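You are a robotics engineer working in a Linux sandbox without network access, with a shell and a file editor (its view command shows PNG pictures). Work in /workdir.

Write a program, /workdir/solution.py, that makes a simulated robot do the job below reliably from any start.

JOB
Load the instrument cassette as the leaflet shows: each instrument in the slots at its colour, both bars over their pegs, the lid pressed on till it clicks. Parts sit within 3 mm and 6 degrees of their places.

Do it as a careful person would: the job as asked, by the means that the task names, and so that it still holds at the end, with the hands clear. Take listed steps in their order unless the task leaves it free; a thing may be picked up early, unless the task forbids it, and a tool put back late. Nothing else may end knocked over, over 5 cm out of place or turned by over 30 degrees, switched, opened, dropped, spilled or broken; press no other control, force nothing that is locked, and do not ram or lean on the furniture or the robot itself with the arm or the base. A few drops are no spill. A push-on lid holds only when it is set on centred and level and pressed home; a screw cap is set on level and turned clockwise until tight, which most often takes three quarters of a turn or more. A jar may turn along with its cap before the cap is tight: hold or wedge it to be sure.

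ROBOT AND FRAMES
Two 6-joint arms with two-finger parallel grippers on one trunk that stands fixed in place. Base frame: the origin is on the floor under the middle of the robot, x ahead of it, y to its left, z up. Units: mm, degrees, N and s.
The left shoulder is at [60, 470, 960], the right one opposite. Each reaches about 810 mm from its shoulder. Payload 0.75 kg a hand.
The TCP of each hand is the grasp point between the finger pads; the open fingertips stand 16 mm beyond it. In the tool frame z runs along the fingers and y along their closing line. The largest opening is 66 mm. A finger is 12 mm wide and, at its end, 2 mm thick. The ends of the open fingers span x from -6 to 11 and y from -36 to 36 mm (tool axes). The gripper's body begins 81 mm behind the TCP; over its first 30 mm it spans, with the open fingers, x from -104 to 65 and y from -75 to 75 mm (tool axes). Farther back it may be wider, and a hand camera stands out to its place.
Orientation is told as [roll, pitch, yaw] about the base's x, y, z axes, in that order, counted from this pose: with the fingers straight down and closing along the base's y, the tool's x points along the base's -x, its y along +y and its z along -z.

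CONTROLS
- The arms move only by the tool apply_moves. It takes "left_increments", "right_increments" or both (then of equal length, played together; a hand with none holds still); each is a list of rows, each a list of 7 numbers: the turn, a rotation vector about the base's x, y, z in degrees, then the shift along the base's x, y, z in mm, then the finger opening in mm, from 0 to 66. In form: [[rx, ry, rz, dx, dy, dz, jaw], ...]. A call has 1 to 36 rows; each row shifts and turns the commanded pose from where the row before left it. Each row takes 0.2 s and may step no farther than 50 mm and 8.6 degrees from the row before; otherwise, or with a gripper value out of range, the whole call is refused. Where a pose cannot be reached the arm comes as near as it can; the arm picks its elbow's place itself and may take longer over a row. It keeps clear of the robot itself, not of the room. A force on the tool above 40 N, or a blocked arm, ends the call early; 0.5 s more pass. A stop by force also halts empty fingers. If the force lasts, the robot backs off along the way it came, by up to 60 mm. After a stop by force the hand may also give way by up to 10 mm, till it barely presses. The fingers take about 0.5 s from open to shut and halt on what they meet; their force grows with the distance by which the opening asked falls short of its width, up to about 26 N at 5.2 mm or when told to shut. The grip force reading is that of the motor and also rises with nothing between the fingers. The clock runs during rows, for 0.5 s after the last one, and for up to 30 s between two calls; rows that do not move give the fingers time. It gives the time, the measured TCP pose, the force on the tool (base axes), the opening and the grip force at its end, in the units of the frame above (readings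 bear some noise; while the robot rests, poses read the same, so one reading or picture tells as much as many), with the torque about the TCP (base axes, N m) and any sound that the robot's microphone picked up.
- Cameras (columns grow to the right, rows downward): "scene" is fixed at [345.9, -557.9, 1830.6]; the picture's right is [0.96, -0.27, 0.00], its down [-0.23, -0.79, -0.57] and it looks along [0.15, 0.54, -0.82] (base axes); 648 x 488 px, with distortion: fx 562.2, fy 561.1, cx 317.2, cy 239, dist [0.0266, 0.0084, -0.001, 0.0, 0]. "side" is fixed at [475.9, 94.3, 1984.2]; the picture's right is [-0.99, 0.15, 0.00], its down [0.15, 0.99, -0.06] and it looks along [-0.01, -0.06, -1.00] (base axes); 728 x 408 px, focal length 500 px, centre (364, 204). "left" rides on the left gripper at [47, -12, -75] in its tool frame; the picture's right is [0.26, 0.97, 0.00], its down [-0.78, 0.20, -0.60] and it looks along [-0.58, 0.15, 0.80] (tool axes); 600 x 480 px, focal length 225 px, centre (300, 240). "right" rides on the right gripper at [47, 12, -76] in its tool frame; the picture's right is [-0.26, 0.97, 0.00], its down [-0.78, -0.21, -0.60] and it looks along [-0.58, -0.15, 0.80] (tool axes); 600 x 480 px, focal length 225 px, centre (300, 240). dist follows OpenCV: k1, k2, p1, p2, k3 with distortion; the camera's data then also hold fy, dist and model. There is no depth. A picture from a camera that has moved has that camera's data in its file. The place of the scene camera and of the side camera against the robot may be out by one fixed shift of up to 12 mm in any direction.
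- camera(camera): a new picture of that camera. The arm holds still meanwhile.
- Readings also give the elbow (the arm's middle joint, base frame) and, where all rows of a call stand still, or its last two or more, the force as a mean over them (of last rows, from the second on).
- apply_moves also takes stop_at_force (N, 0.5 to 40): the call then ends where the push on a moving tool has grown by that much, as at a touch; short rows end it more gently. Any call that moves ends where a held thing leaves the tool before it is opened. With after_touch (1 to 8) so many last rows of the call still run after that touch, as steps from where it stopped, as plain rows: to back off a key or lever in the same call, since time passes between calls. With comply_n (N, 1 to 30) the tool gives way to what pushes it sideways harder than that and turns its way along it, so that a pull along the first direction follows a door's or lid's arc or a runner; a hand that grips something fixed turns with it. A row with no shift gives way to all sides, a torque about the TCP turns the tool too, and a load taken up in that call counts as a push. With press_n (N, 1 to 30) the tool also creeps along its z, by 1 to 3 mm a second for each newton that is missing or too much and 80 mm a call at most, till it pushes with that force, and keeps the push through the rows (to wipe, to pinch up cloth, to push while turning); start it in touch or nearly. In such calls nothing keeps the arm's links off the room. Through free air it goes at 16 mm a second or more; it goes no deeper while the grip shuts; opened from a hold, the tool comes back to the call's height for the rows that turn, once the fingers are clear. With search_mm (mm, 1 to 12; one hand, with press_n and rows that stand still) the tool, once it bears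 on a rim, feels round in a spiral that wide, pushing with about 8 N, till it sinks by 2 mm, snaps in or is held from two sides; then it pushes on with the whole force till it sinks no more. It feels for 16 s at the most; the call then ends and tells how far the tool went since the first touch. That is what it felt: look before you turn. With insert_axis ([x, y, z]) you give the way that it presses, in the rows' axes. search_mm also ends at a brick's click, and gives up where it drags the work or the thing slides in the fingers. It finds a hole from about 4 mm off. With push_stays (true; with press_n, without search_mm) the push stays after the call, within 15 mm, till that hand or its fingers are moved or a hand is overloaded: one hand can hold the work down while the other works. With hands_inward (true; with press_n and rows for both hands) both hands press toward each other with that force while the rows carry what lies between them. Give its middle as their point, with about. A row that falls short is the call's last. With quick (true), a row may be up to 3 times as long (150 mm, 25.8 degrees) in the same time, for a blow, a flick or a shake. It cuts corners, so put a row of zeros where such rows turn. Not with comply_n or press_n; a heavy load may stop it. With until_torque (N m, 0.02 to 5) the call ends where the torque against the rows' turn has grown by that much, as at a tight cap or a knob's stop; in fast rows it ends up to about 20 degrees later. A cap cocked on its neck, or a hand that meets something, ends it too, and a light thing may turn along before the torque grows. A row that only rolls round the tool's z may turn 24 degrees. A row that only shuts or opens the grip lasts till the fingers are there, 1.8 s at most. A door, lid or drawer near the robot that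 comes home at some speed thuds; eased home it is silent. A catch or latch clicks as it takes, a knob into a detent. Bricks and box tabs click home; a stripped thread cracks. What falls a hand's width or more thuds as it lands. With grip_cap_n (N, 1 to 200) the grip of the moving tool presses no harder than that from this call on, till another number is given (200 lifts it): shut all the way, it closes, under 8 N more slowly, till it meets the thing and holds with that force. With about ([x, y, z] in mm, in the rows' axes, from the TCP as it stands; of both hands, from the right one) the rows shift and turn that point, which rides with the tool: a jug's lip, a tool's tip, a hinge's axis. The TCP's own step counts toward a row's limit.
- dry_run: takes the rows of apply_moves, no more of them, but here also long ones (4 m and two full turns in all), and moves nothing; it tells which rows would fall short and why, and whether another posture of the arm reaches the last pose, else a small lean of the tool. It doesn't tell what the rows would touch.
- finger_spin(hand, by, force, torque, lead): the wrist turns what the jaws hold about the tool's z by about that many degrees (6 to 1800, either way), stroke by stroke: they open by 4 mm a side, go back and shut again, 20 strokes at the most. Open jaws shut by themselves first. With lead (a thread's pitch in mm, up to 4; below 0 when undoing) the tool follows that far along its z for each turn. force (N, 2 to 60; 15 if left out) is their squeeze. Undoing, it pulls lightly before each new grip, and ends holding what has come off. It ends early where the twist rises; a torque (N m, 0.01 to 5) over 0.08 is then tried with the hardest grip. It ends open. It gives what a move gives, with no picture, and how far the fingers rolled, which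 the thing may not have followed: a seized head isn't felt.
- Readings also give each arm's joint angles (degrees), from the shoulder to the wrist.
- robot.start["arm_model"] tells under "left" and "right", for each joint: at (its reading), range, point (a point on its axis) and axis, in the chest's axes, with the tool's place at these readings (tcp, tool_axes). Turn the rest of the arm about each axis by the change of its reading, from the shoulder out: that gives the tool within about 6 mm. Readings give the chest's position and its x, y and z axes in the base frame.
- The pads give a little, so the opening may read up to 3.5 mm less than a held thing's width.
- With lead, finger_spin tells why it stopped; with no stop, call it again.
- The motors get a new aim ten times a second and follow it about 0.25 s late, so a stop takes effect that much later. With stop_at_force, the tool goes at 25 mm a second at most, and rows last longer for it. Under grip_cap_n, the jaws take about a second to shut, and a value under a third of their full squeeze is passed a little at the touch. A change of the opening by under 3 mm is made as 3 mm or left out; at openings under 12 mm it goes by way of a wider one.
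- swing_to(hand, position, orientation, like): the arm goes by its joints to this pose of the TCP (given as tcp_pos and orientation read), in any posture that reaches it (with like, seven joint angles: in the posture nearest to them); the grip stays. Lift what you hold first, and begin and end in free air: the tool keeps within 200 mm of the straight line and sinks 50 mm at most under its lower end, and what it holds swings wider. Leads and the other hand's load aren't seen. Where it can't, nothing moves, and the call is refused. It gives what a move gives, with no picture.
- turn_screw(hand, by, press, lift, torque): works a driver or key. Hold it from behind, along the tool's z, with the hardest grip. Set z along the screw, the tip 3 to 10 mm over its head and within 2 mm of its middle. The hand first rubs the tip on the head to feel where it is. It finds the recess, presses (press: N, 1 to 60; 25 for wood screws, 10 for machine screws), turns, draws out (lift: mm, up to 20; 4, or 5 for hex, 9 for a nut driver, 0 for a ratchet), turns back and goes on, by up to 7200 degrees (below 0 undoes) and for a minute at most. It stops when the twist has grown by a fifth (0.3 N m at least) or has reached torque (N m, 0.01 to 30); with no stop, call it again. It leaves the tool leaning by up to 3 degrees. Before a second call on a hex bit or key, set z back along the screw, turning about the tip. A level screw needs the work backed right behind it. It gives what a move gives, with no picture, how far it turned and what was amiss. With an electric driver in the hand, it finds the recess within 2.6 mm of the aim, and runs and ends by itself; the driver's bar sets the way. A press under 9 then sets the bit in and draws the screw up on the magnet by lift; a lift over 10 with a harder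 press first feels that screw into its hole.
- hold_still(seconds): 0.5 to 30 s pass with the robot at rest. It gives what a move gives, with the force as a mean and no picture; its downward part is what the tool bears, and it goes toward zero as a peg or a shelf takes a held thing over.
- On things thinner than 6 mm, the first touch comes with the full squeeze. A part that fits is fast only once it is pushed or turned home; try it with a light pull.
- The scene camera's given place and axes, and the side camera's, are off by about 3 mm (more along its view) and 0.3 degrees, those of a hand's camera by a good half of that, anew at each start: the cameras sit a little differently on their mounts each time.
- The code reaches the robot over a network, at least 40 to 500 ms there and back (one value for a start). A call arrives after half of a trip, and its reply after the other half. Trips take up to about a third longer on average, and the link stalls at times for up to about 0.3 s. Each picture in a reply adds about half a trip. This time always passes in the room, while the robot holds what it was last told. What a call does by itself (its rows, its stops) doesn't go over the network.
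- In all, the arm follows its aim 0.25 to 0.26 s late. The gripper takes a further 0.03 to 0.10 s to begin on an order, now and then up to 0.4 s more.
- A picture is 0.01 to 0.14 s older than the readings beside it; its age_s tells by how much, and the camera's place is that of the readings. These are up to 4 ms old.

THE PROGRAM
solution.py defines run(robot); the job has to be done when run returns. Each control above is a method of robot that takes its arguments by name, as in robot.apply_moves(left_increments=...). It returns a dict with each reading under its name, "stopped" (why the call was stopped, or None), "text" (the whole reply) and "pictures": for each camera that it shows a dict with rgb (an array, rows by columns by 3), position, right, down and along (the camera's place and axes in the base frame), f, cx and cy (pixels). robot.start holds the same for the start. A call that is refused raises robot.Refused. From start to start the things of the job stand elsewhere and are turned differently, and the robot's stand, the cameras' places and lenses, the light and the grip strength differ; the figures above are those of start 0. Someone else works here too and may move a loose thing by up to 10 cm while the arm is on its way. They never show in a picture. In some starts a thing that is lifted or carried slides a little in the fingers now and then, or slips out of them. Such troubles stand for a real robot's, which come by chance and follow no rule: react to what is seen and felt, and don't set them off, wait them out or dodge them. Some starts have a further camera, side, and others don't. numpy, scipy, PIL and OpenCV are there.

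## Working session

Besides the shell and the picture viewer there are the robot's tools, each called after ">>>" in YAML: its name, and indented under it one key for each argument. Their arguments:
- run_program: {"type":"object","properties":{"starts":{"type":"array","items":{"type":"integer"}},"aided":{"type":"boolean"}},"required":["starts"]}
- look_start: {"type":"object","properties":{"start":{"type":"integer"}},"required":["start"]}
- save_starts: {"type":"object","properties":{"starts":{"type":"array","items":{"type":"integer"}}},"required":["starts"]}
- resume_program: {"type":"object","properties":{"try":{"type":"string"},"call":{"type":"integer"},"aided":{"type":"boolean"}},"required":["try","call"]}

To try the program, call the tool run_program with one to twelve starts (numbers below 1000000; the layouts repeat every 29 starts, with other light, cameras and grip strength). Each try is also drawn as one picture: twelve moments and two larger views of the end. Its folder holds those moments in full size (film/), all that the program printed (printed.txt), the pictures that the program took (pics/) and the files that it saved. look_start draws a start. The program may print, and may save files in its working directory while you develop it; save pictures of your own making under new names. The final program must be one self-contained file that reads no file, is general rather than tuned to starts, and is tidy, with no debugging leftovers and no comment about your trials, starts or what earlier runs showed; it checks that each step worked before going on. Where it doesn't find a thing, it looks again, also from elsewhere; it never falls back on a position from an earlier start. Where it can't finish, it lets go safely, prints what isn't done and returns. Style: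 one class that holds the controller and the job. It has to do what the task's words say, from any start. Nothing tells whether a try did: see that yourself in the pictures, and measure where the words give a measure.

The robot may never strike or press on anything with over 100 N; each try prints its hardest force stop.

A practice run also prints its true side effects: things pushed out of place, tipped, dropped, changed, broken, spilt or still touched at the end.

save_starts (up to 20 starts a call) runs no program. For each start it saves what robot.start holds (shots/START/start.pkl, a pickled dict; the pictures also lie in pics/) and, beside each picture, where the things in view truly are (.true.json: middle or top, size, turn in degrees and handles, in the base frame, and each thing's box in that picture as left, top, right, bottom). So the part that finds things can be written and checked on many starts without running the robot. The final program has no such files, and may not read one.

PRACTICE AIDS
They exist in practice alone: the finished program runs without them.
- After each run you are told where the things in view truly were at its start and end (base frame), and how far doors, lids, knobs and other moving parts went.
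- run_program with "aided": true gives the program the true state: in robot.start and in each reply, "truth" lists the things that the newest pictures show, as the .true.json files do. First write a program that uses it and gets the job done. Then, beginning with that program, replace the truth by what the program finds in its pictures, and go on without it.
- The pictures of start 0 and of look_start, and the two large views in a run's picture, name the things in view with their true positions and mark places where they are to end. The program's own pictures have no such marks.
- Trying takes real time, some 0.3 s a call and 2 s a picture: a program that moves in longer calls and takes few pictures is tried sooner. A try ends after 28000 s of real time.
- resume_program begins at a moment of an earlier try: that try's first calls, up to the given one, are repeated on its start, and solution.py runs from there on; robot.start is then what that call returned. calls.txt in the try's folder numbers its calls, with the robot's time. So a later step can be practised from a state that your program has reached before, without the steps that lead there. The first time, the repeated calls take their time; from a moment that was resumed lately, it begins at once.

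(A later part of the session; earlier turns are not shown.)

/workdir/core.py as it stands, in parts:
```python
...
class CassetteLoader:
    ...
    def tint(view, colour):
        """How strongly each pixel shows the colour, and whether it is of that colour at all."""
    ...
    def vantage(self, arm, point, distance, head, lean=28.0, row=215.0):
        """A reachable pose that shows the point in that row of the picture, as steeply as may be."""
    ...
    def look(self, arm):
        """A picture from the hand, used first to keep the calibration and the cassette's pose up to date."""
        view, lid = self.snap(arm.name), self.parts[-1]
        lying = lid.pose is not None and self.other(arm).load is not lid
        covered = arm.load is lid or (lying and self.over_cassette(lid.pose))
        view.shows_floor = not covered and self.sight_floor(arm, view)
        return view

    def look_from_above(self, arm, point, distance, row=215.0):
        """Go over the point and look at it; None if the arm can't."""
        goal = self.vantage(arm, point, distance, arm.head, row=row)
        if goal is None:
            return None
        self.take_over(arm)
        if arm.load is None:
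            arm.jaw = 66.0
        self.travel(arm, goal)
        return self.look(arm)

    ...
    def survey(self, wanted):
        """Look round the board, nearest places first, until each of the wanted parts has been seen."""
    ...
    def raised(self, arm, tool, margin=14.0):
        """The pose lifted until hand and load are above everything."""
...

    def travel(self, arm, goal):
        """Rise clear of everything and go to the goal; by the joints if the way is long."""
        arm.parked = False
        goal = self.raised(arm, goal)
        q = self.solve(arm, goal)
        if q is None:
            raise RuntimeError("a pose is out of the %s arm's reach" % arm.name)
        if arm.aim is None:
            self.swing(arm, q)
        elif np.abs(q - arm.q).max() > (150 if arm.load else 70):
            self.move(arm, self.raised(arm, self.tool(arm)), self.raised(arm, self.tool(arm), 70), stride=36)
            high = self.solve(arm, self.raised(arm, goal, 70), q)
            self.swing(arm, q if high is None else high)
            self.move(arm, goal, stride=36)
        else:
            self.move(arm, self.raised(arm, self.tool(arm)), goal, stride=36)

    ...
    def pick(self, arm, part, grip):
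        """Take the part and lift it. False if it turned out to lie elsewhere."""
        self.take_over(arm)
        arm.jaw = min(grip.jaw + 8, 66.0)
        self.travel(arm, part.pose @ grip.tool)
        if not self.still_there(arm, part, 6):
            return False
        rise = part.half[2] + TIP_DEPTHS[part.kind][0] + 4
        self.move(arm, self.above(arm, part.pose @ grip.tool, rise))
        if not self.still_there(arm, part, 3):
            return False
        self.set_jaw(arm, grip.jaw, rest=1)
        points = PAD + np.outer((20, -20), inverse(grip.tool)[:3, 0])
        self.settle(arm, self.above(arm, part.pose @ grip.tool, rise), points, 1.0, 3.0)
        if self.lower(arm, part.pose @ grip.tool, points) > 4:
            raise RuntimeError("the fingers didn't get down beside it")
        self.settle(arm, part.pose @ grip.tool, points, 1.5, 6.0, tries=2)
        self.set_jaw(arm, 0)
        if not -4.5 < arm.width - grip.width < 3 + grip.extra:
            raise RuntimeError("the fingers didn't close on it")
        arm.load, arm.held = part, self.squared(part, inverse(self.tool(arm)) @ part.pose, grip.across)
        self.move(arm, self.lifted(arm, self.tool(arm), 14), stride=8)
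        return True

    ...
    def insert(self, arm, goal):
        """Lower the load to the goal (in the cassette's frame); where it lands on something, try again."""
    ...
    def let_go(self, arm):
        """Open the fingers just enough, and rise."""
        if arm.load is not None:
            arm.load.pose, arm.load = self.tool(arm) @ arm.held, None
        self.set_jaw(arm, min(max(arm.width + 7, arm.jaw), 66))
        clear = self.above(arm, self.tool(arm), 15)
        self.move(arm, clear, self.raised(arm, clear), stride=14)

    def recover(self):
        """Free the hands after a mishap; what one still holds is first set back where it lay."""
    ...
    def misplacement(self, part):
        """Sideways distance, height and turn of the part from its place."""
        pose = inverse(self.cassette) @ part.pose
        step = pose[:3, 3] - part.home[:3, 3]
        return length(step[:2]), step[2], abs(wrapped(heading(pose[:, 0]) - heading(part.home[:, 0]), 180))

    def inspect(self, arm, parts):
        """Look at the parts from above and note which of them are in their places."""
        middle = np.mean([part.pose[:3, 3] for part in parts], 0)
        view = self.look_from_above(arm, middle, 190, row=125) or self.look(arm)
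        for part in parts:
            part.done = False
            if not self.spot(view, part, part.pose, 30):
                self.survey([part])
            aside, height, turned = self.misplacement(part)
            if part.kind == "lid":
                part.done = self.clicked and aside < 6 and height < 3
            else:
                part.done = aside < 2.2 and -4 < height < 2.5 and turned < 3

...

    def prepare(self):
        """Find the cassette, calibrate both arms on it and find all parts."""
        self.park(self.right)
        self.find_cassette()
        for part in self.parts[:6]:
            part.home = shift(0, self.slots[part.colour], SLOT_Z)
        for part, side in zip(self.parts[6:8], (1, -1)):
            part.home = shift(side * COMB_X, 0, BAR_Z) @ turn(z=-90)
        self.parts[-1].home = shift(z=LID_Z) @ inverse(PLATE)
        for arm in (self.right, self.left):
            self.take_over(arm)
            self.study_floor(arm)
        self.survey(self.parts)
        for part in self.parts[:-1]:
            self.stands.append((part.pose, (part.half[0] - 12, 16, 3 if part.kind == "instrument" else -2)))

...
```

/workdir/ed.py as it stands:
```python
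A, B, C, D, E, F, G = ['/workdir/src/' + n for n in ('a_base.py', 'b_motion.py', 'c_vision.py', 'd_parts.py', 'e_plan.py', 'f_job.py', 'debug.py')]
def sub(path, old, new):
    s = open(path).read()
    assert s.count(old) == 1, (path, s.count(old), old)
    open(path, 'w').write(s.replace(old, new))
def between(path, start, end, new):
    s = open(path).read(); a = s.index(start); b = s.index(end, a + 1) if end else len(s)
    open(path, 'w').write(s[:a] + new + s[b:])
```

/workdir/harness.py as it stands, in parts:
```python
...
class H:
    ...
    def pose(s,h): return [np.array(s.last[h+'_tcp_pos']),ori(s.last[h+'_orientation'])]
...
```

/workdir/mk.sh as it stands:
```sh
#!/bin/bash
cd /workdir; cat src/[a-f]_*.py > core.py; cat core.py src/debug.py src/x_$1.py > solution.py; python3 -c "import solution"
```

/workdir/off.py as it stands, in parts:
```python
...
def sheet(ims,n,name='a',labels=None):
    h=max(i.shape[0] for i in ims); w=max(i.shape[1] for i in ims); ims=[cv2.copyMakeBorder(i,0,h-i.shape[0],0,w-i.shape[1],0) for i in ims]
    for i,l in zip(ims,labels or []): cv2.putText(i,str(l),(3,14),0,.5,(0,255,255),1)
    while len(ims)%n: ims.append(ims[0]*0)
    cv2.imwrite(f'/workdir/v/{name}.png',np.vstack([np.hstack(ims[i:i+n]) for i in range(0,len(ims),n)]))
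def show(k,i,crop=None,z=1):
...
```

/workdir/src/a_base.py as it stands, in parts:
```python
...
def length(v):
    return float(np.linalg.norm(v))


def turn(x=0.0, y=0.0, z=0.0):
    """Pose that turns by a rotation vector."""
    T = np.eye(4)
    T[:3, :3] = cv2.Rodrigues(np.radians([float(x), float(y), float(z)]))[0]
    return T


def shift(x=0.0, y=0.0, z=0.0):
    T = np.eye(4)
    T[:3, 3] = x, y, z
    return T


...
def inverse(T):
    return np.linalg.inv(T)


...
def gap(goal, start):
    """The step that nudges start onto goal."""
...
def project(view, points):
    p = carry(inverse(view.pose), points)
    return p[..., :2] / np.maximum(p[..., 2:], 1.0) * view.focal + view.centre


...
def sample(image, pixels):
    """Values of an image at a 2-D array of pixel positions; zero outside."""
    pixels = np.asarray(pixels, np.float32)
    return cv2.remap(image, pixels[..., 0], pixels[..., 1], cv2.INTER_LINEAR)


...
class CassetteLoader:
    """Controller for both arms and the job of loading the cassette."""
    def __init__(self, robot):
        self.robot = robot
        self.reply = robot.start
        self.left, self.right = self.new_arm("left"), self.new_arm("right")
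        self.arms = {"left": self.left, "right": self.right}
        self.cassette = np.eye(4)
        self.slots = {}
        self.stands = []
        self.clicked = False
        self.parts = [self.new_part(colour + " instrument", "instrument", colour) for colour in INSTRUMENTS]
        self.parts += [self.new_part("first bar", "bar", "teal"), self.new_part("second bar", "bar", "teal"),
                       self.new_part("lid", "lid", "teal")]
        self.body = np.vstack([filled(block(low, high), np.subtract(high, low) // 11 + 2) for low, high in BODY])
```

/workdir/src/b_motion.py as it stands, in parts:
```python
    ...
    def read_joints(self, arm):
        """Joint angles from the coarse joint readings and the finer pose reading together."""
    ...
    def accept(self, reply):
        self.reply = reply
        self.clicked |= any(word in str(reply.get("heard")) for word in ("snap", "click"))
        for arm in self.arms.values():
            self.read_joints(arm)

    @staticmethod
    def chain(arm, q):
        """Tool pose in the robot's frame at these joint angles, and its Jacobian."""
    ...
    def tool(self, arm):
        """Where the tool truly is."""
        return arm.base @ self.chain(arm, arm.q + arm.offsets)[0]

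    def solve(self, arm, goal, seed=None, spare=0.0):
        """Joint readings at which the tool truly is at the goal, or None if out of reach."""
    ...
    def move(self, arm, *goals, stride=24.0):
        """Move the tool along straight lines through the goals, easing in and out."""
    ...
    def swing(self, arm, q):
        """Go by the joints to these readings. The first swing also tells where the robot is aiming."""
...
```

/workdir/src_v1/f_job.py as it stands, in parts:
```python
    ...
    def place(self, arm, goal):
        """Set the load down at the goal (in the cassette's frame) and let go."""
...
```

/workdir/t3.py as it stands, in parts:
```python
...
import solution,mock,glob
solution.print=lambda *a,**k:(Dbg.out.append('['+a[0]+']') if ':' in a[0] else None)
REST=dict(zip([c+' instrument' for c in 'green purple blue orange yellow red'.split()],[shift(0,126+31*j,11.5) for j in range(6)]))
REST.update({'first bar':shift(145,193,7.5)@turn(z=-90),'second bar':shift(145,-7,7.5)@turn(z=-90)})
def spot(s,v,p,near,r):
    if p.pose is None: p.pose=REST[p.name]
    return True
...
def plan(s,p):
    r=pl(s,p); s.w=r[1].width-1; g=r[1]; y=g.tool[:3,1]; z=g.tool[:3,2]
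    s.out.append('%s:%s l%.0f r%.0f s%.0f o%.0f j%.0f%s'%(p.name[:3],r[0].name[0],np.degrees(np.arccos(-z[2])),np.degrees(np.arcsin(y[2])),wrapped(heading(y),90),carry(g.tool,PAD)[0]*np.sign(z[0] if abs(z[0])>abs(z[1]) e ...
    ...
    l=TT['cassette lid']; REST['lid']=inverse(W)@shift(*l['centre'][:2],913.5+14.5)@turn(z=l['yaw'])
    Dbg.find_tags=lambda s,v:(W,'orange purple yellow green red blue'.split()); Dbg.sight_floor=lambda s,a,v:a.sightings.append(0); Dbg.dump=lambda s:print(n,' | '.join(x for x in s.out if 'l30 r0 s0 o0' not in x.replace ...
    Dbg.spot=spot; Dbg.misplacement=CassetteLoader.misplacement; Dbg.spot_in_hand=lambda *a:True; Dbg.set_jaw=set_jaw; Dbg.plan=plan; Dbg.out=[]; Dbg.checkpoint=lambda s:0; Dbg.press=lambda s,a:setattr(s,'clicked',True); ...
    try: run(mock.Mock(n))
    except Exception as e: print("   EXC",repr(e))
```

```bash
cd /workdir && cat > p4.py <<'EOF'
from ed import *
between(E, '    def travel(self, arm, goal):', None, '''    def travel(self, arm, goal, jaw=None):
        """Rise clear of everything, set the fingers and go to the goal; by the joints if the way is long."""
        arm.parked = False
        clear = self.raised(arm, self.tool(arm))
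        if length(gap(clear, self.tool(arm))) > 3:
            self.move(arm, clear)
        arm.jaw = float(jaw or arm.jaw)
        goal = self.raised(arm, goal)
        q = self.solve(arm, goal)
        if q is None:
            raise RuntimeError("a pose is out of the %s arm's reach" % arm.name)
        if arm.aim is None:
            self.swing(arm, q)
            return
        if np.abs(q - arm.q).max() > (150 if arm.load else 70):
            self.move(arm, self.raised(arm, self.tool(arm), 70), stride=36)
            high = self.solve(arm, self.raised(arm, goal, 70), q)
            self.swing(arm, q if high is None else high)
        self.move(arm, goal, stride=36)
''')
sub(E, '''        if arm.load is None:
            arm.jaw = 66.0
        self.travel(arm, goal)
''', '''        self.travel(arm, goal, None if arm.load else 66)
''')
sub(F, '''        arm.jaw = min(grip.jaw + 8, 66.0)
        self.travel(arm, part.pose @ grip.tool)
''', '''        self.travel(arm, part.pose @ grip.tool, min(grip.jaw + 8, 66))
''')
between(F, '    def inspect(self', '    def prepare(self', '''    def judge(self, part):
        """Note whether the part lies in its place."""
        aside, height, turned = self.misplacement(part)
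        if part.kind == "lid":
            part.done = self.clicked and aside < 6 and height < 3
        else:
            part.done = aside < 2.2 and -4 < height < 2.5 and turned < 3

    def inspect(self, arm, parts):
        """Look at the parts from above and judge them."""
        middle = np.mean([part.pose[:3, 3] for part in parts], 0)
        view = self.look_from_above(arm, middle, 190, row=125) or self.look(arm)
        for part in parts:
            part.done = False
            if not self.spot(view, part, part.pose, 30):
                self.survey([part])
            self.judge(part)

    def load(self, part):
        """Bring the part to its place, and again if a look shows that it didn't get there."""
        upset = False
        for _ in range(10):
            try:
                if upset:
                    self.recover()
                    self.survey([part])
                    self.judge(part)
                    upset = False
                if part.done or self.clicked:
                    return
                arm, grip, goal = self.plan(part)
                if self.pick(arm, part, grip):
                    self.insert(arm, goal)
                    self.let_go(arm)
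                    self.inspect(arm, [part])
            except (RuntimeError, self.robot.Refused) as trouble:
                print("%s: %s" % (part.name, trouble))
                upset = True
        self.recover()

''')
sub(F, '''            self.clicked = False
''', '')
sub(A, '''        self.clicked |= any(word in str(reply.get("heard")) for word in ("snap", "click"))
        for arm in self.arms.values():
            self.read_joints(arm)
''', '''        for arm in self.arms.values():
            self.read_joints(arm)
            if arm.load is self.parts[-1] and any(word in str(reply.get("heard")) for word in ("snap", "click")):
                self.clicked = True
''')
sub('/workdir/t3.py', 'def spot(s,v,p,near,r):', 'def spot(s,v,p,near,r,rises=0):')
sub('/workdir/t3.py', 'a.sightings.append(0);', 'a.sightings.append(0) or True;')
sub('/workdir/t3.py', "setattr(s,'clicked',True);", "setattr(s,'clicked',True) or True;")
sub('/workdir/t3.py', "if ':' in a[0] else None)", "if ':' in str(a[0]) or not isinstance(a[0],str) else None)")
sub('/workdir/t3.py', "'['+a[0]+']'", "'[%s]'%a[0]")
EOF
python3 p4.py && ./mk.sh job && (python3 t3.py $(seq 0 14) > v/t3a.txt & python3 t3.py $(seq 15 28) > v/t3b.txt; wait; cat v/t3a.txt v/t3b.txt)
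```

```text
Traceback (most recent call last):
  File "/workdir/p4.py", line 74, in <module>
    sub(A, '''        self.clicked |= any(word in str(reply.get("heard")) for word in ("snap", "click"))
    ~~~^^^^^^^^^^^^^^^^^^^^^^^^^^^^^^^^^^^^^^^^^^^^^^^^^^^^^^^^^^^^^^^^^^^^^^^^^^^^^^^^^^^^^^^^^^^^^^^^^
  File "/workdir/ed.py", line 4, in sub
    assert s.count(old) == 1, (path, s.count(old), old)
           ^^^^^^^^^^^^^^^^^
AssertionError: ('/workdir/src/a_base.py', 0, '        self.clicked |= any(word in str(reply.get("heard")) for word in ("snap", "click"))\n        for arm in self.arms.values():\n            self.read_joints(arm)\n')
```

```bash
cd /workdir && (echo "from ed import *"; sed -n '/^sub(A, .*clicked |=/,$p' p4.py | sed 's/^sub(A, /sub(B, /') > p5.py && python3 p5.py && ./mk.sh job && (python3 t3.py $(seq 0 14) > v/t3a.txt & python3 t3.py $(seq 15 28) > v/t3b.txt; wait; cat v/t3a.txt v/t3b.txt)
```

```text
0 ora:l l36 r6 s-0 o0 j24 | pur:l l36 r-0 s-0 o0 j23 | fir:l l41 r-0 s-0 o20 j26 | sec:l l41 r-6 s8 o-50 j28 | lid:l l31 r-6 s-0 o0 j28
1 fir:l l30 r-0 s-0 o20 j26 | sec:l l36 r-6 s-0 o20 j27 | lid:r l41 r-0 s0 o-0 j27 STAGE[ -11.  -117.8]
2 
   EXC TypeError("'NoneType' object is not subscriptable")
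3 fir:l l41 r-6 s8 o20 j28 | sec:l l43 r-13 s8 o-66 j29 | lid:r l45 r-0 s0 o-0 j27
4 fir:l l30 r-0 s-0 o20 j26 | sec:l l41 r-0 s-0 o20 j26 | lid:r l45 r-0 s0 o-0 j27 STAGE[ -10.2 -121.9]
5 fir:l l30 r-0 s-0 o20 j26 | sec:l l36 r-0 s-0 o20 j26 | lid:r l41 r-0 s0 o-0 j27 STAGE[ -10.4 -121.3]
6 fir:l l30 r-0 s-0 o20 j26 | sec:l l36 r-0 s-0 o20 j26 | lid:r l36 r-0 s0 o-0 j27 STAGE[ -10.8 -119. ]
7 ora:l l32 r13 s-0 o0 j21 | pur:l l36 r-0 s-0 o0 j23 | fir:l l41 r-0 s-0 o20 j26 | sec:l l41 r-6 s-0 o-66 j27 | lid:r l41 r-0 s0 o-0 j27
8 ora:l l31 r6 s-0 o0 j24 | fir:l l41 r-0 s-0 o20 j26 | sec:l l41 r-0 s8 o20 j27 | lid:r l36 r-0 s-0 o0 j62 STAGE[-34.  -66.9]
9 fir:l l31 r-6 s-0 o20 j27 | sec:r l41 r6 s0 o-25 j27
10 ora:l l31 r6 s-0 o0 j24 | fir:l l41 r-6 s-0 o20 j27 | sec:l l43 r-13 s8 o-50 j22 | lid:r l36 r-0 s0 o-0 j27
11 fir:l l30 r-0 s-0 o20 j26 | sec:l l38 r-13 s8 o0 j29 | lid:r l41 r-0 s0 o-0 j27 STAGE[ -39.8 -118.7]
12 fir:l l30 r-0 s-0 o20 j26 | sec:l l41 r-6 s8 o-25 j28
13 fir:l l48 r-20 s8 o0 j30 | sec:r l45 r6 s0 o-66 j27 | lid:r l36 r-0 s0 o-0 j27
14 fir:l l30 r-0 s-0 o20 j26 | sec:l l36 r-6 s-0 o20 j27 | lid:r l45 r-0 s-0 o0 j27 STAGE[-10.6  30. ] | lid:l l31 r-6 s0 o-0 j28
15 fir:l l30 r-0 s-0 o20 j26 | sec:l l30 r-0 s-0 o20 j26 | lid:r l45 r-0 s0 o-0 j27
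16 ora:l l41 r6 s-0 o12 j20 | pur:l l36 r-0 s-0 o0 j23 | fir:l l45 r-6 s8 o20 j28 | sec:r l41 r6 s-8 o-25 j28
17 
   EXC TypeError("'NoneType' object is not subscriptable")
18 fir:l l30 r-0 s-0 o20 j26 | sec:l l36 r-6 s-0 o20 j27 | lid:r l41 r-0 s-0 o0 j27 STAGE[-10.6  60. ]
19 fir:l l30 r-0 s-0 o20 j26 | sec:l l41 r-6 s8 o0 j28
20 ora:l l36 r6 s-0 o0 j24 | fir:l l41 r-6 s-0 o20 j27 | sec:r l41 r6 s-8 o-25 j28
21 
   EXC TypeError("'NoneType' object is not subscriptable")
22 fir:l l31 r-6 s-0 o20 j27 | sec:l l41 r-6 s8 o-25 j28
23 ora:l l31 r6 s-0 o0 j24 | fir:l l46 r-13 s8 o20 j29 | sec:l l46 r-13 s16 o-78 j26 STAGE[ 42.4 -45. ] | sec:l l30 r-0 s-0 o20 j26 | lid:r l45 r-0 s0 o-0 j27 STAGE[ -41.6 -145.9] | lid:l l41 r-6 s16 o0 j61
24 ora:l l36 r6 s-0 o0 j24 | pur:l l36 r-0 s-0 o0 j23 | fir:l l46 r-13 s8 o0 j29 | sec:r l48 r20 s0 o-66 j29 | lid:r l41 r-0 s0 o-0 j27
25 fir:l l41 r-0 s-0 o20 j26 | sec:l l43 r-13 s8 o-25 j22 | lid:r l36 r-0 s0 o-0 j27
26 
   EXC TypeError("'NoneType' object is not subscriptable")
27 
   EXC TypeError("'NoneType' object is not subscriptable")
28 fir:l l41 r-0 s-0 o20 j26 | sec:l l43 r-13 s-0 o20 j28 | lid:r l45 r-0 s-0 o0 j62 STAGE[-22.4 -65.3]
```

```bash
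cd /workdir && sed -i 's/except Exception as e: print("   EXC",repr(e))/except Exception as e: traceback.print_exc(limit=-4)/' t3.py && python3 t3.py 2
```

```text
2 Traceback (most recent call last):
  File "/workdir/solution.py", line 298, in follow
    self.send(arm, aims)
    ~~~~~~~~~^^^^^^^^^^^
  File "/workdir/solution.py", line 1297, in send
    super().send(arm, aims, rest, **o)
    ~~~~~~~~~~~~^^^^^^^^^^^^^^^^^^^^^^
  File "/workdir/solution.py", line 272, in send
    rows, T = [], self.chain(arm, arm.aim)[0]
                  ~~~~~~~~~~^^^^^^^^^^^^^^
  File "/workdir/solution.py", line 225, in chain
    link = turn(*arm.axes[i] * (q[i] - arm.zero[i]))
                                ~^^^
TypeError: 'NoneType' object is not subscriptable
```

```bash
cd /workdir && python3 - <<'EOF'
from ed import *
sub(E, "        if length(gap(clear, self.tool(arm))) > 3:\n", "        if arm.aim is not None and clear[2, 3] > self.tool(arm)[2, 3] + 2:\n")
EOF
./mk.sh job && python3 t3.py 2 17 21 26 27
```

```text
2 fir:l l30 r-0 s-0 o20 j26 | sec:l l38 r-13 s-0 o0 j28
17 fir:l l43 r-13 s8 o20 j29 | sec:l l43 r-13 s16 o-66 j26 | lid:r l45 r-0 s0 o-0 j27
21 fir:l l30 r-0 s-0 o20 j26 | sec:l l41 r-6 s8 o0 j28 | lid:r l36 r-0 s0 o-0 j27
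26 fir:l l43 r-13 s8 o20 j29 | sec:r l45 r6 s0 o-50 j27 | lid:r l36 r-0 s0 o-0 j27
27 fir:l l41 r-0 s-0 o20 j26 | fir:l l41 r-0 s-0 o20 j26 | sec:l l41 r-6 s-0 o20 j27 | lid:r l36 r-0 s0 o-0 j27
```

>>> run_program:
  starts: [52,53,42,66,46,41]
  aided: false

```text
start 52: the program ran to its end; ended at 170 s after 63 calls; force stops 0; side effects: none; picture: runs/021_start52/film.png
truly, at the start (base frame, mm): blue mirror middle [560.0, 302.0, 925.0], turned -89.0 degrees; red explorer middle [544.0, 395.0, 925.0], turned -89.0 degrees; green scaler middle [546.0, 240.0, 925.0], turned -89.0 degrees; yellow excavator middle [545.0, 364.0, 925.0], turned -89.0 degrees; purple plugger middle [546.0, 271.0, 925.0], turned -89.0 degrees; orange burnisher middle [545.0, 333.0, 925.0], turned -89.0 degrees; retaining bar middle [690.0, 308.0, 921.0], turned -89.0 degrees; retaining bar middle [692.0, 108.0, 921.0], turned -89.0 degrees; cassette lid middle [525.0, -142.0, 920.0], turned 177.0 degrees; instrument cassette middle [547.0, 114.0, 927.0], turned -89.0 degrees; instrument board middle [587.0, 102.0, 914.0], turned -89.0 degrees
truly, at the end (base frame, mm): blue mirror middle [560.0, 302.0, 925.0], turned -89.0 degrees; red explorer middle [544.0, 395.0, 925.0], turned -89.0 degrees; green scaler middle [546.0, 240.0, 925.0], turned -89.0 degrees; yellow excavator middle [545.0, 364.0, 925.0], turned -89.0 degrees; purple plugger middle [546.0, 271.0, 925.0], turned -89.0 degrees; orange burnisher middle [545.0, 333.0, 925.0], turned -89.0 degrees; retaining bar middle [690.0, 308.0, 921.0], turned -89.0 degrees; retaining bar middle [692.0, 108.0, 921.0], turned -89.0 degrees; cassette lid middle [525.0, -142.0, 920.0], turned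 177.0 degrees; instrument cassette middle [547.0, 114.0, 927.0], turned -89.0 degrees
not found: red instrument, orange instrument, yellow instrument
Not in place: green instrument, red instrument, blue instrument, orange instrument, purple instrument, yellow instrument, first bar, second bar, lid

start 53: the program ran to its end; ended at 630 s after 353 calls; force stops 0; side effects: none; picture: runs/021_start53/film.png
truly, at the start (base frame, mm): blue mirror middle [525.0, 211.0, 925.0], turned -95.0 degrees; red explorer middle [518.0, 305.0, 925.0], turned -95.0 degrees; green scaler middle [506.0, 151.0, 925.0], turned -95.0 degrees; yellow excavator middle [516.0, 274.0, 925.0], turned -95.0 degrees; purple plugger middle [508.0, 182.0, 925.0], turned -95.0 degrees; orange burnisher middle [513.0, 243.0, 925.0], turned -95.0 degrees; retaining bar middle [656.0, 205.0, 921.0], turned -95.0 degrees; retaining bar middle [639.0, 6.0, 921.0], turned -95.0 degrees; cassette lid middle [497.0, -197.0, 922.0], turned -95.0 degrees; instrument cassette middle [495.0, 24.0, 927.0], turned -95.0 degrees; instrument board middle [534.0, 9.0, 914.0], turned -95.0 degrees
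truly, at the end (base frame, mm): blue mirror middle [514.0, 86.0, 926.0], turned -95.0 degrees; red explorer middle [499.0, 62.0, 926.0], turned -95.0 degrees; green scaler middle [496.0, 37.0, 926.0], turned -95.0 degrees; yellow excavator middle [494.0, 12.0, 926.0], turned -95.0 degrees; purple plugger middle [492.0, -13.0, 926.0], turned -95.0 degrees; orange burnisher middle [490.0, -38.0, 926.0], turned -95.0 degrees; retaining bar middle [529.0, 21.0, 936.0], turned -94.0 degrees; retaining bar middle [461.0, 28.0, 936.0], turned -95.0 degrees; cassette lid middle [495.0, 24.0, 953.0], turned -94.0 degrees
ok fir 0.4 -0.7 c216 p6
The cassette is loaded and closed.

start 42: the program ran to its end; ended at 600 s after 314 calls; force stops 0; side effects: none; picture: runs/021_start42/film.png
truly, at the start (base frame, mm): blue mirror middle [535.0, 220.0, 925.0], turned -101.0 degrees; red explorer middle [538.0, 314.0, 925.0], turned -101.0 degrees; green scaler middle [508.0, 162.0, 925.0], turned -101.0 degrees; yellow excavator middle [532.0, 284.0, 925.0], turned -101.0 degrees; purple plugger middle [514.0, 193.0, 925.0], turned -101.0 degrees; orange burnisher middle [526.0, 254.0, 925.0], turned -101.0 degrees; retaining bar middle [663.0, 200.0, 921.0], turned -101.0 degrees; retaining bar middle [625.0, 3.0, 921.0], turned -101.0 degrees; cassette lid middle [461.0, -183.0, 922.0], turned -101.0 degrees; instrument cassette middle [484.0, 38.0, 927.0], turned -101.0 degrees; instrument board middle [521.0, 18.0, 914.0], turned -101.0 degrees
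truly, at the end (base frame, mm): blue mirror middle [509.0, 96.0, 926.0], turned -101.0 degrees; red explorer middle [492.0, 75.0, 926.0], turned -101.0 degrees; green scaler middle [486.0, 50.0, 926.0], turned -101.0 degrees; yellow excavator middle [481.0, 25.0, 926.0], turned -101.0 degrees; purple plugger middle [475.0, 1.0, 926.0], turned -101.0 degrees; orange burnisher middle [472.0, -24.0, 926.0], turned -101.0 degrees; retaining bar middle [517.0, 32.0, 936.0], turned -101.0 degrees; retaining bar middle [450.0, 44.0, 936.0], turned -101.0 degrees; cassette lid middle [484.0, 38.0, 953.0], turned -101.0 degrees; folded scrub top middle [676.0, -499.0, 929.0], turned -100.0 degrees; folded scrub top middle [682.0, -496.0, 909.0], turned -102.0 degrees
The cassette is loaded and closed.

start 66: the program ran to its end; ended at 694 s after 381 calls; force stops 0; side effects: none; picture: runs/021_start66/film.png
truly, at the start (base frame, mm): blue mirror middle [464.0, 300.0, 925.0], turned -75.0 degrees; red explorer middle [426.0, 387.0, 925.0], turned -75.0 degrees; green scaler middle [466.0, 237.0, 925.0], turned -75.0 degrees; yellow excavator middle [434.0, 357.0, 925.0], turned -75.0 degrees; purple plugger middle [458.0, 267.0, 925.0], turned -75.0 degrees; orange burnisher middle [442.0, 327.0, 925.0], turned -75.0 degrees; retaining bar middle [589.0, 338.0, 921.0], turned -75.0 degrees; retaining bar middle [640.0, 144.0, 921.0], turned -75.0 degrees; cassette lid middle [574.0, -94.0, 922.0], turned -75.0 degrees; instrument cassette middle [498.0, 114.0, 927.0], turned -75.0 degrees; instrument board middle [540.0, 113.0, 914.0], turned -75.0 degrees
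truly, at the end (base frame, mm): blue mirror middle [497.0, 178.0, 926.0], turned -75.0 degrees; red explorer middle [488.0, 150.0, 926.0], turned -75.0 degrees; green scaler middle [496.0, 126.0, 926.0], turned -75.0 degrees; yellow excavator middle [501.0, 102.0, 926.0], turned -75.0 degrees; purple plugger middle [507.0, 77.0, 926.0], turned -75.0 degrees; orange burnisher middle [513.0, 53.0, 926.0], turned -75.0 degrees; retaining bar middle [531.0, 123.0, 936.0], turned -75.0 degrees; retaining bar middle [466.0, 105.0, 936.0], turned -75.0 degrees; cassette lid middle [499.0, 114.0, 953.0], turned -75.0 degrees; rumpled scrub top middle [627.0, 634.0, 944.0], its own corners (two of the hem, then the upper outer ends) [[659.0, 545.0, 903.0], [606.0, 640.0, 902.0], [772.0, 589.0, 912.0], [587.0, 552.0, 901.0]], the middle of its top edge [630.0, 749.0, 905.0], 12% lying open; instrument cassette middle [499.0, 114.0, 927.0], turned -75.0 degrees; instrument board middle [540.0, 113.0, 914.0], turned -75.0 degrees
ok sec 0.4 0.3 c212 p10
ok lid 0.7 0.1 c291 p10
The cassette is loaded and closed.

start 46: the program ran to its end; ended at 147 s after 60 calls; force stops 0; side effects: none; picture: runs/021_start46/film.png
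truly, at the start (base frame, mm): blue mirror middle [524.0, 248.0, 925.0], turned -96.0 degrees; red explorer middle [519.0, 342.0, 925.0], turned -96.0 degrees; green scaler middle [503.0, 188.0, 925.0], turned -96.0 degrees; yellow excavator middle [516.0, 311.0, 925.0], turned -96.0 degrees; purple plugger middle [506.0, 218.0, 925.0], turned -96.0 degrees; orange burnisher middle [513.0, 280.0, 925.0], turned -96.0 degrees; retaining bar middle [654.0, 238.0, 921.0], turned -96.0 degrees; retaining bar middle [633.0, 39.0, 921.0], turned -96.0 degrees; cassette lid middle [487.0, -160.0, 922.0], turned -96.0 degrees; instrument cassette middle [490.0, 62.0, 927.0], turned -96.0 degrees; instrument board middle [528.0, 45.0, 914.0], turned -96.0 degrees
truly, at the end (base frame, mm): blue mirror middle [524.0, 248.0, 925.0], turned -96.0 degrees; red explorer middle [519.0, 342.0, 925.0], turned -96.0 degrees; green scaler middle [503.0, 188.0, 925.0], turned -96.0 degrees; yellow excavator middle [516.0, 311.0, 925.0], turned -96.0 degrees; purple plugger middle [506.0, 218.0, 925.0], turned -96.0 degrees; orange burnisher middle [513.0, 280.0, 925.0], turned -96.0 degrees; retaining bar middle [654.0, 238.0, 921.0], turned -96.0 degrees; retaining bar middle [633.0, 39.0, 921.0], turned -96.0 degrees; cassette lid middle [487.0, -160.0, 922.0], turned -96.0 degrees; folded scrub top middle [728.0, -457.0, 929.0], turned -95.0 degrees; folded scrub top middle [734.0, -453.0, 909.0], turned -97.0 degrees; instrument cassette middle [490.0, 62.0, 927.0], turned -96.0 degrees
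not found: red instrument
Not in place: green instrument, red instrument, blue instrument, orange instrument, purple instrument, yellow instrument, first bar, second bar, lid

start 41: the program ran to its end; ended at 554 s after 295 calls; force stops 0; side effects: none; picture: runs/021_start41/film.png
truly, at the start (base frame, mm): blue mirror middle [466.0, 233.0, 925.0], turned -93.0 degrees; red explorer middle [457.0, 327.0, 925.0], turned -93.0 degrees; green scaler middle [448.0, 172.0, 925.0], turned -93.0 degrees; yellow excavator middle [455.0, 296.0, 925.0], turned -93.0 degrees; purple plugger middle [449.0, 203.0, 925.0], turned -93.0 degrees; orange burnisher middle [453.0, 265.0, 925.0], turned -93.0 degrees; retaining bar middle [596.0, 230.0, 921.0], turned -93.0 degrees; retaining bar middle [585.0, 30.0, 921.0], turned -93.0 degrees; cassette lid middle [447.0, -176.0, 922.0], turned -93.0 degrees; instrument cassette middle [440.0, 45.0, 927.0], turned -93.0 degrees; instrument board middle [479.0, 31.0, 914.0], turned -93.0 degrees
truly, at the end (base frame, mm): blue mirror middle [459.0, 108.0, 926.0], turned -94.0 degrees; red explorer middle [443.0, 84.0, 926.0], turned -94.0 degrees; green scaler middle [442.0, 59.0, 926.0], turned -94.0 degrees; yellow excavator middle [438.0, 35.0, 926.0], turned -94.0 degrees; purple plugger middle [437.0, 9.0, 926.0], turned -94.0 degrees; orange burnisher middle [436.0, -16.0, 926.0], turned -94.0 degrees; retaining bar middle [474.0, 45.0, 936.0], turned -94.0 degrees; retaining bar middle [406.0, 49.0, 936.0], turned -94.0 degrees; cassette lid middle [440.0, 46.0, 953.0], turned -93.0 degrees; folded scrub top middle [703.0, -461.0, 929.0], turned -92.0 degrees; folded scrub top middle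 [708.0, -457.0, 909.0], turned -95.0 degrees; rumpled scrub top middle [725.0, 499.0, 944.0], its own corners (two of the hem, then the upper outer ends) [[727.0, 405.0, 903.0], [706.0, 511.0, 902.0], [849.0, 412.0, 912.0], [661.0, 434.0, 901.0]], the middle of its top edge [763.0, 608.0, 905.0], 12% lying open; instrument cassette middle [440.0, 46.0, 927.0], turned -94.0 degrees
The cassette is loaded and closed.
```

```bash
cd /workdir && grep -n "spot" runs/021_start52/log.txt | cut -c1-170 | head -24; grep -n "spot" runs/021_start46/log.txt | cut -c1-170 | head -16; python3 - <<'EOF'
from off import *
ims=[]
for r in ('021_start52','021_start46'):
    k=load(r)
    for i in (9,10,11): ims.append(show(k,i))
sheet(ims,3)
EOF
```

```text
12: 35    spot v11 green instrument [ -0.  125.2   9.3  -0.   -0.    0.1] ((284, 284, 300, 0.02, 1), array([-0.02, -0.03]))
13: 35    spot v11 red instrument False None
14: 35    spot v11 blue instrument [ -0.  188.   10.4   0.    0.    0. ] ((281, 281, 300, 0.2, 1), array([ 0.13, -0.17]))
15: 35    spot v11 orange instrument False ((128, 128, 300, 0.3, 1), array([-0.01, -0.04]))
16: 35    spot v11 purple instrument [ -0.1 156.6   9.4   0.    0.    0.1] ((264, 264, 300, 0.11, 1), array([ 0.01, -0.17]))
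17: 35    spot v11 yellow instrument False ((110, 110, 300, 0.28, 1), array([ 0.07, -0.09]))
18: 35    spot v11 first bar [146.3 192.1   5.1  -0.   -0.  -90. ] ((261, 254, 300, 0.63, 1), array([-0.1 ,  0.94]))
19: 35    spot v11 second bar False None
20: 35    spot v11 lid False (3, 57, 134, 0, 10)
22: 37    spot v12 red instrument False None
23: 37    spot v12 orange instrument False None
24: 37    spot v12 yellow instrument False None
25: 37    spot v12 second bar [146.   -7.4   6.2   0.   -0.  -90. ] ((292, 280, 300, 0.56, 1), array([-0.06,  1.39]))
26: 37    spot v12 lid False None
29: 43    spot v13 red instrument False None
30: 43    spot v13 orange instrument False None
31: 43    spot v13 yellow instrument False None
32: 43    spot v13 lid [ -24.6 -255.5   10.7   -1.9   -1.8  176. ] (39, 230, 236, 10, 10)
35: 49    spot v14 red instrument False None
36: 49    spot v14 orange instrument False ((88, 88, 252, 0.33, 0), array([ 0.06, -0.12]))
37: 49    spot v14 yellow instrument False ((95, 95, 225, 0.2, 0), array([ 0.02, -0.16]))
39: 51    spot v15 red instrument False None
40: 51    spot v15 orange instrument False None
41: 51    spot v15 yellow instrument False None
12: 32    spot v10 green instrument [  0.2 126.3  11.3  -0.    0.    0. ] ((300, 299, 300, -0.22, 1), array([-0.01, -0.16]))
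13: 32    spot v10 red instrument False None
14: 32    spot v10 blue instrument [  0.1 188.2  10.8   0.    0.    0. ] ((300, 298, 300, -0.13, 1), array([ 0.22, -0.06]))
15: 32    spot v10 orange instrument [  0.2 219.5  11.3   0.    0.   -0. ] ((297, 297, 300, -0.01, 1), array([ 0.01, -0.03]))
16: 32    spot v10 purple instrument [  0.5 157.1  10.5  -0.    0.    0.1] ((300, 295, 300, -0.15, 1), array([-0.03, -0.16]))
17: 32    spot v10 yellow instrument [  0.2 250.6  10.9  -0.   -0.   -0. ] ((300, 300, 300, 0.03, 1), array([-0.23,  0.06]))
18: 32    spot v10 first bar [146.4 192.3   5.2  -0.   -0.  -90. ] ((272, 265, 300, 0.49, 1), array([-0.05,  0.77]))
19: 32    spot v10 second bar False None
20: 32    spot v10 lid False (1, 61, 131, 0, 5)
23: 34    spot v11 red instrument False None
24: 34    spot v11 second bar [145.9  -7.5   6.3   0.   -0.  -90. ] ((280, 272, 300, 0.42, 1), array([-0.07,  0.99]))
25: 34    spot v11 lid False None
28: 40    spot v12 red instrument False None
29: 40    spot v12 lid [  20.1 -221.    12.6   -0.1   -0.   -90. ] (25, 221, 234, 10, 10)
31: 46    spot v13 red instrument False None
34: 48    spot v14 red instrument False None
```

View /workdir/v/a.png

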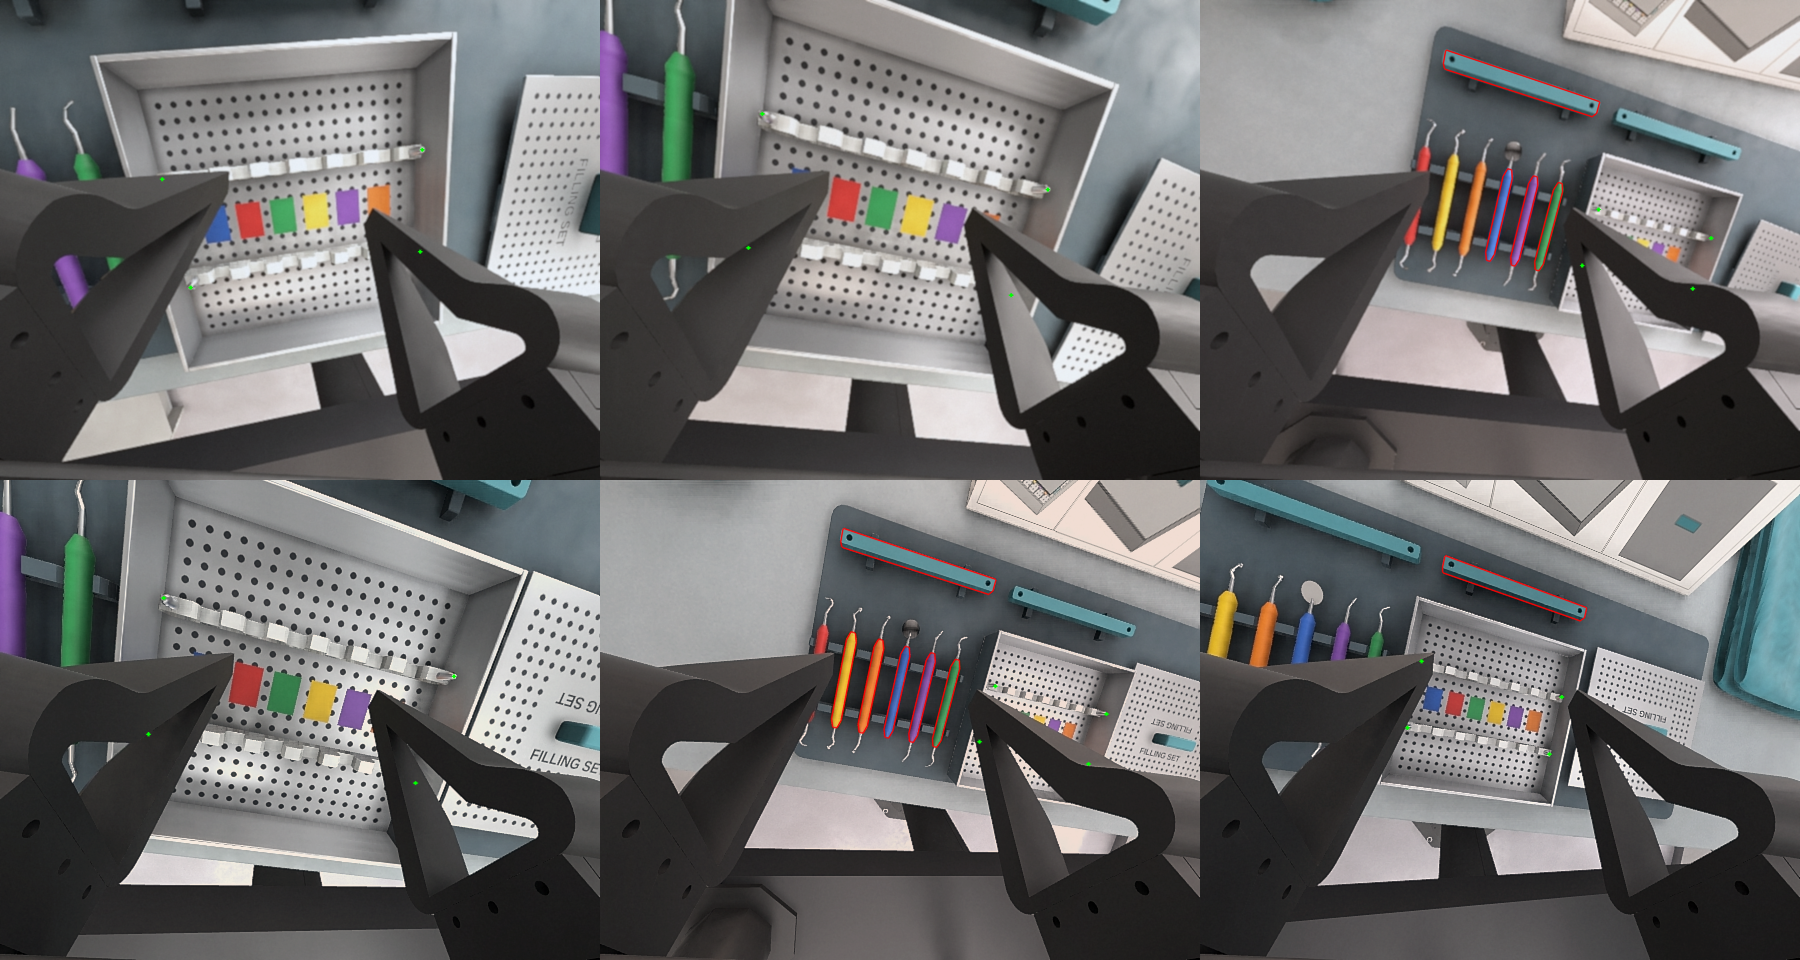

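```bash
cd /workdir && python3 - <<'EOF'
from off import *
ims=[]
for r,I in (('021_start52',(14,15,16)),('021_start46',(13,14,15))):
    k=load(r)
    for i in I: ims.append(show(k,i))
sheet(ims,3)
k=load('021_start52'); v=view(k,11)
for c,y in zip('green purple blue orange yellow red'.split(),126+31*np.arange(6)):
    uv=project(v,[(30,y+d,11) for d in np.arange(-12,12.1,1.5)]); print(c,sample(k.tint(v,c)[0],uv[None])[0], sample(v.rgb,uv[None])[0,8])
EOF
```

```text
green [0.   0.01 0.05 0.16 0.25 0.29 0.32 0.33 0.34 0.34 0.31 0.25 0.16 0.05 0.   0.   0.  ] [ 65.36 142.47  85.39]
purple [0.   0.   0.05 0.16 0.25 0.28 0.3  0.31 0.32 0.31 0.3  0.26 0.17 0.07 0.   0.   0.  ] [140.63  87.2  171.78]
blue [0.07 0.07 0.11 0.21 0.34 0.39 0.41 0.42 0.42 0.41 0.39 0.33 0.23 0.12 0.07 0.06 0.06] [ 76.94 117.16 199.38]
orange [0.   0.   0.03 0.17 0.35 0.42 0.44 0.46 0.49 0.52 0.53 0.49 0.37 0.18 0.02 0.   0.  ] [245.16 147.85  71.21]
yellow [0.   0.   0.02 0.18 0.41 0.47 0.48 0.5  0.52 0.54 0.56 0.52 0.42 0.24 0.04 0.   0.  ] [247.5  210.6   74.25]
red [0.   0.   0.   0.04 0.16 0.28 0.37 0.42 0.45 0.48 0.5  0.46 0.34 0.14 0.01 0.   0.  ] [207.11  86.48  82.52]
```

View /workdir/v/a.png

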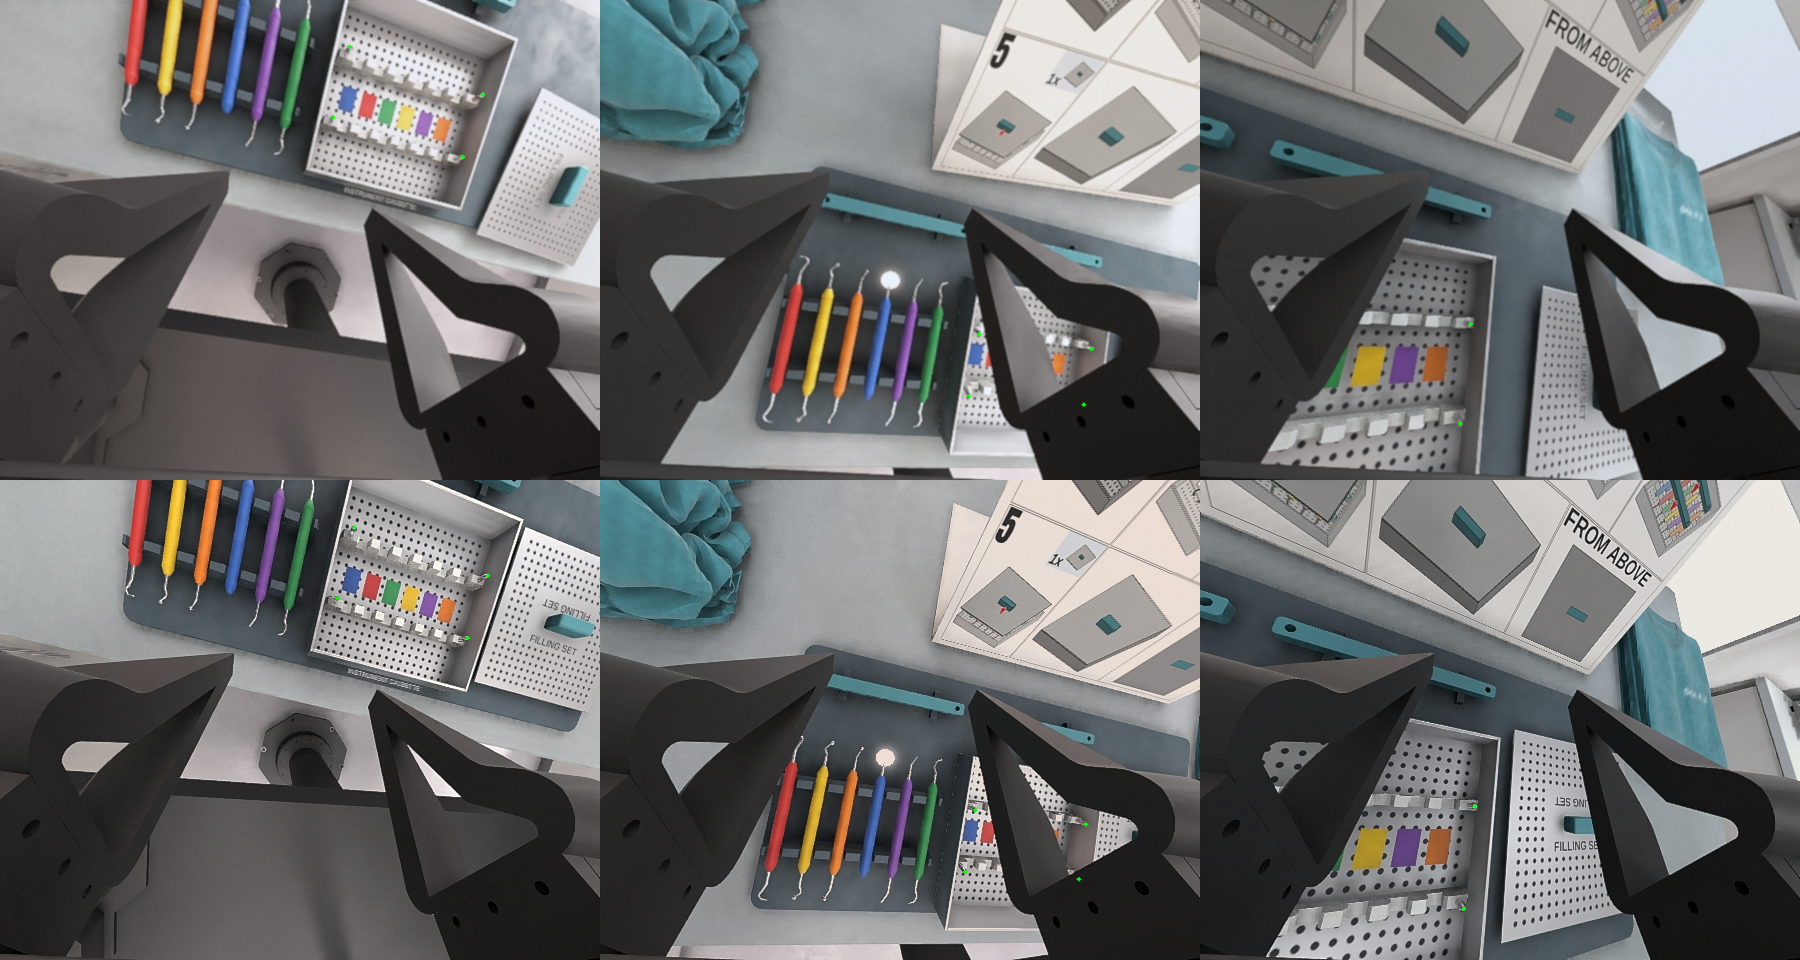

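```bash
cd /workdir && cat > e6.py <<'EOF'
from off import *
import json
def layout(n):
    k=CassetteLoader(SimpleNamespace(start=pickle.load(open(f'shots/{n}/start.pkl','rb'))))
    TT={t['name']:t for f in glob.glob(f'shots/{n}/pics/000_*.true.json') for t in json.load(open(f))['things']}; T=TT.get('instrument cassette',dict(centre=[548,113],yaw=-89)); W=shift(*T['centre'][:2],913.5)@turn(z=T['yaw']+90)
    for a in k.arms.values(): a.base=inverse(W)
    return k
if __name__=='__main__':
    k=layout(23); a=k.left; print(a.limits)
    for p in [(50,340),(50,280),(-90,100),(-60,280)]:
      for row,dist in [(170,270),(110,270),(110,230),(215,270)]:
        g=k.vantage(a,np.array(p+(10,)),dist,0,row=row); print(p,row,dist,None if g is None else k.solve(a,g))
EOF
python3 e6.py
```

```text
[[-175.  175.]
 [-104.   70.]
 [   2.  178.]
 [-175.  175.]
 [-105.  126.]
 [-175.  175.]]
(50, 340) 170 270 None
(50, 340) 110 270 [   5.69  -24.05  135.01  -14.66   17.68 -161.2 ]
(50, 340) 110 230 [   5.11  -14.68  128.77  -12.12   18.37 -163.85]
(50, 340) 215 270 None
(50, 280) 170 270 [  10.46   -6.47  101.51   -8.08   45.67 -164.51]
(50, 280) 110 270 [  14.29   -3.13   93.37   -8.02   62.8  -162.79]
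(50, 280) 110 230 [  13.84    0.02   96.79   -8.34   56.22 -162.23]
(50, 280) 215 270 [   6.81  -12.03  116.4    -9.33   20.07 -163.94]
(-90, 100) 170 270 [  44.97   -0.71   87.76  -20.63   73.69 -131.62]
(-90, 100) 110 270 [  53.78   -5.4    95.91  -23.58   73.79 -121.76]
(-90, 100) 110 230 [  51.86   -3.13  100.49  -24.08   66.76 -120.68]
(-90, 100) 215 270 [  38.35    4.93   80.37  -18.16   73.14 -138.72]
(-60, 280) 170 270 [  14.25  -13.6   101.57   -7.85   65.03 -163.18]
(-60, 280) 110 270 [  21.27  -22.78  112.41  -11.39   64.57 -155.23]
(-60, 280) 110 230 [  20.23  -19.64  116.95  -11.74   56.84 -154.63]
(-60, 280) 215 270 [   9.82  -22.57  116.78   -7.32   42.41 -164.95]
```

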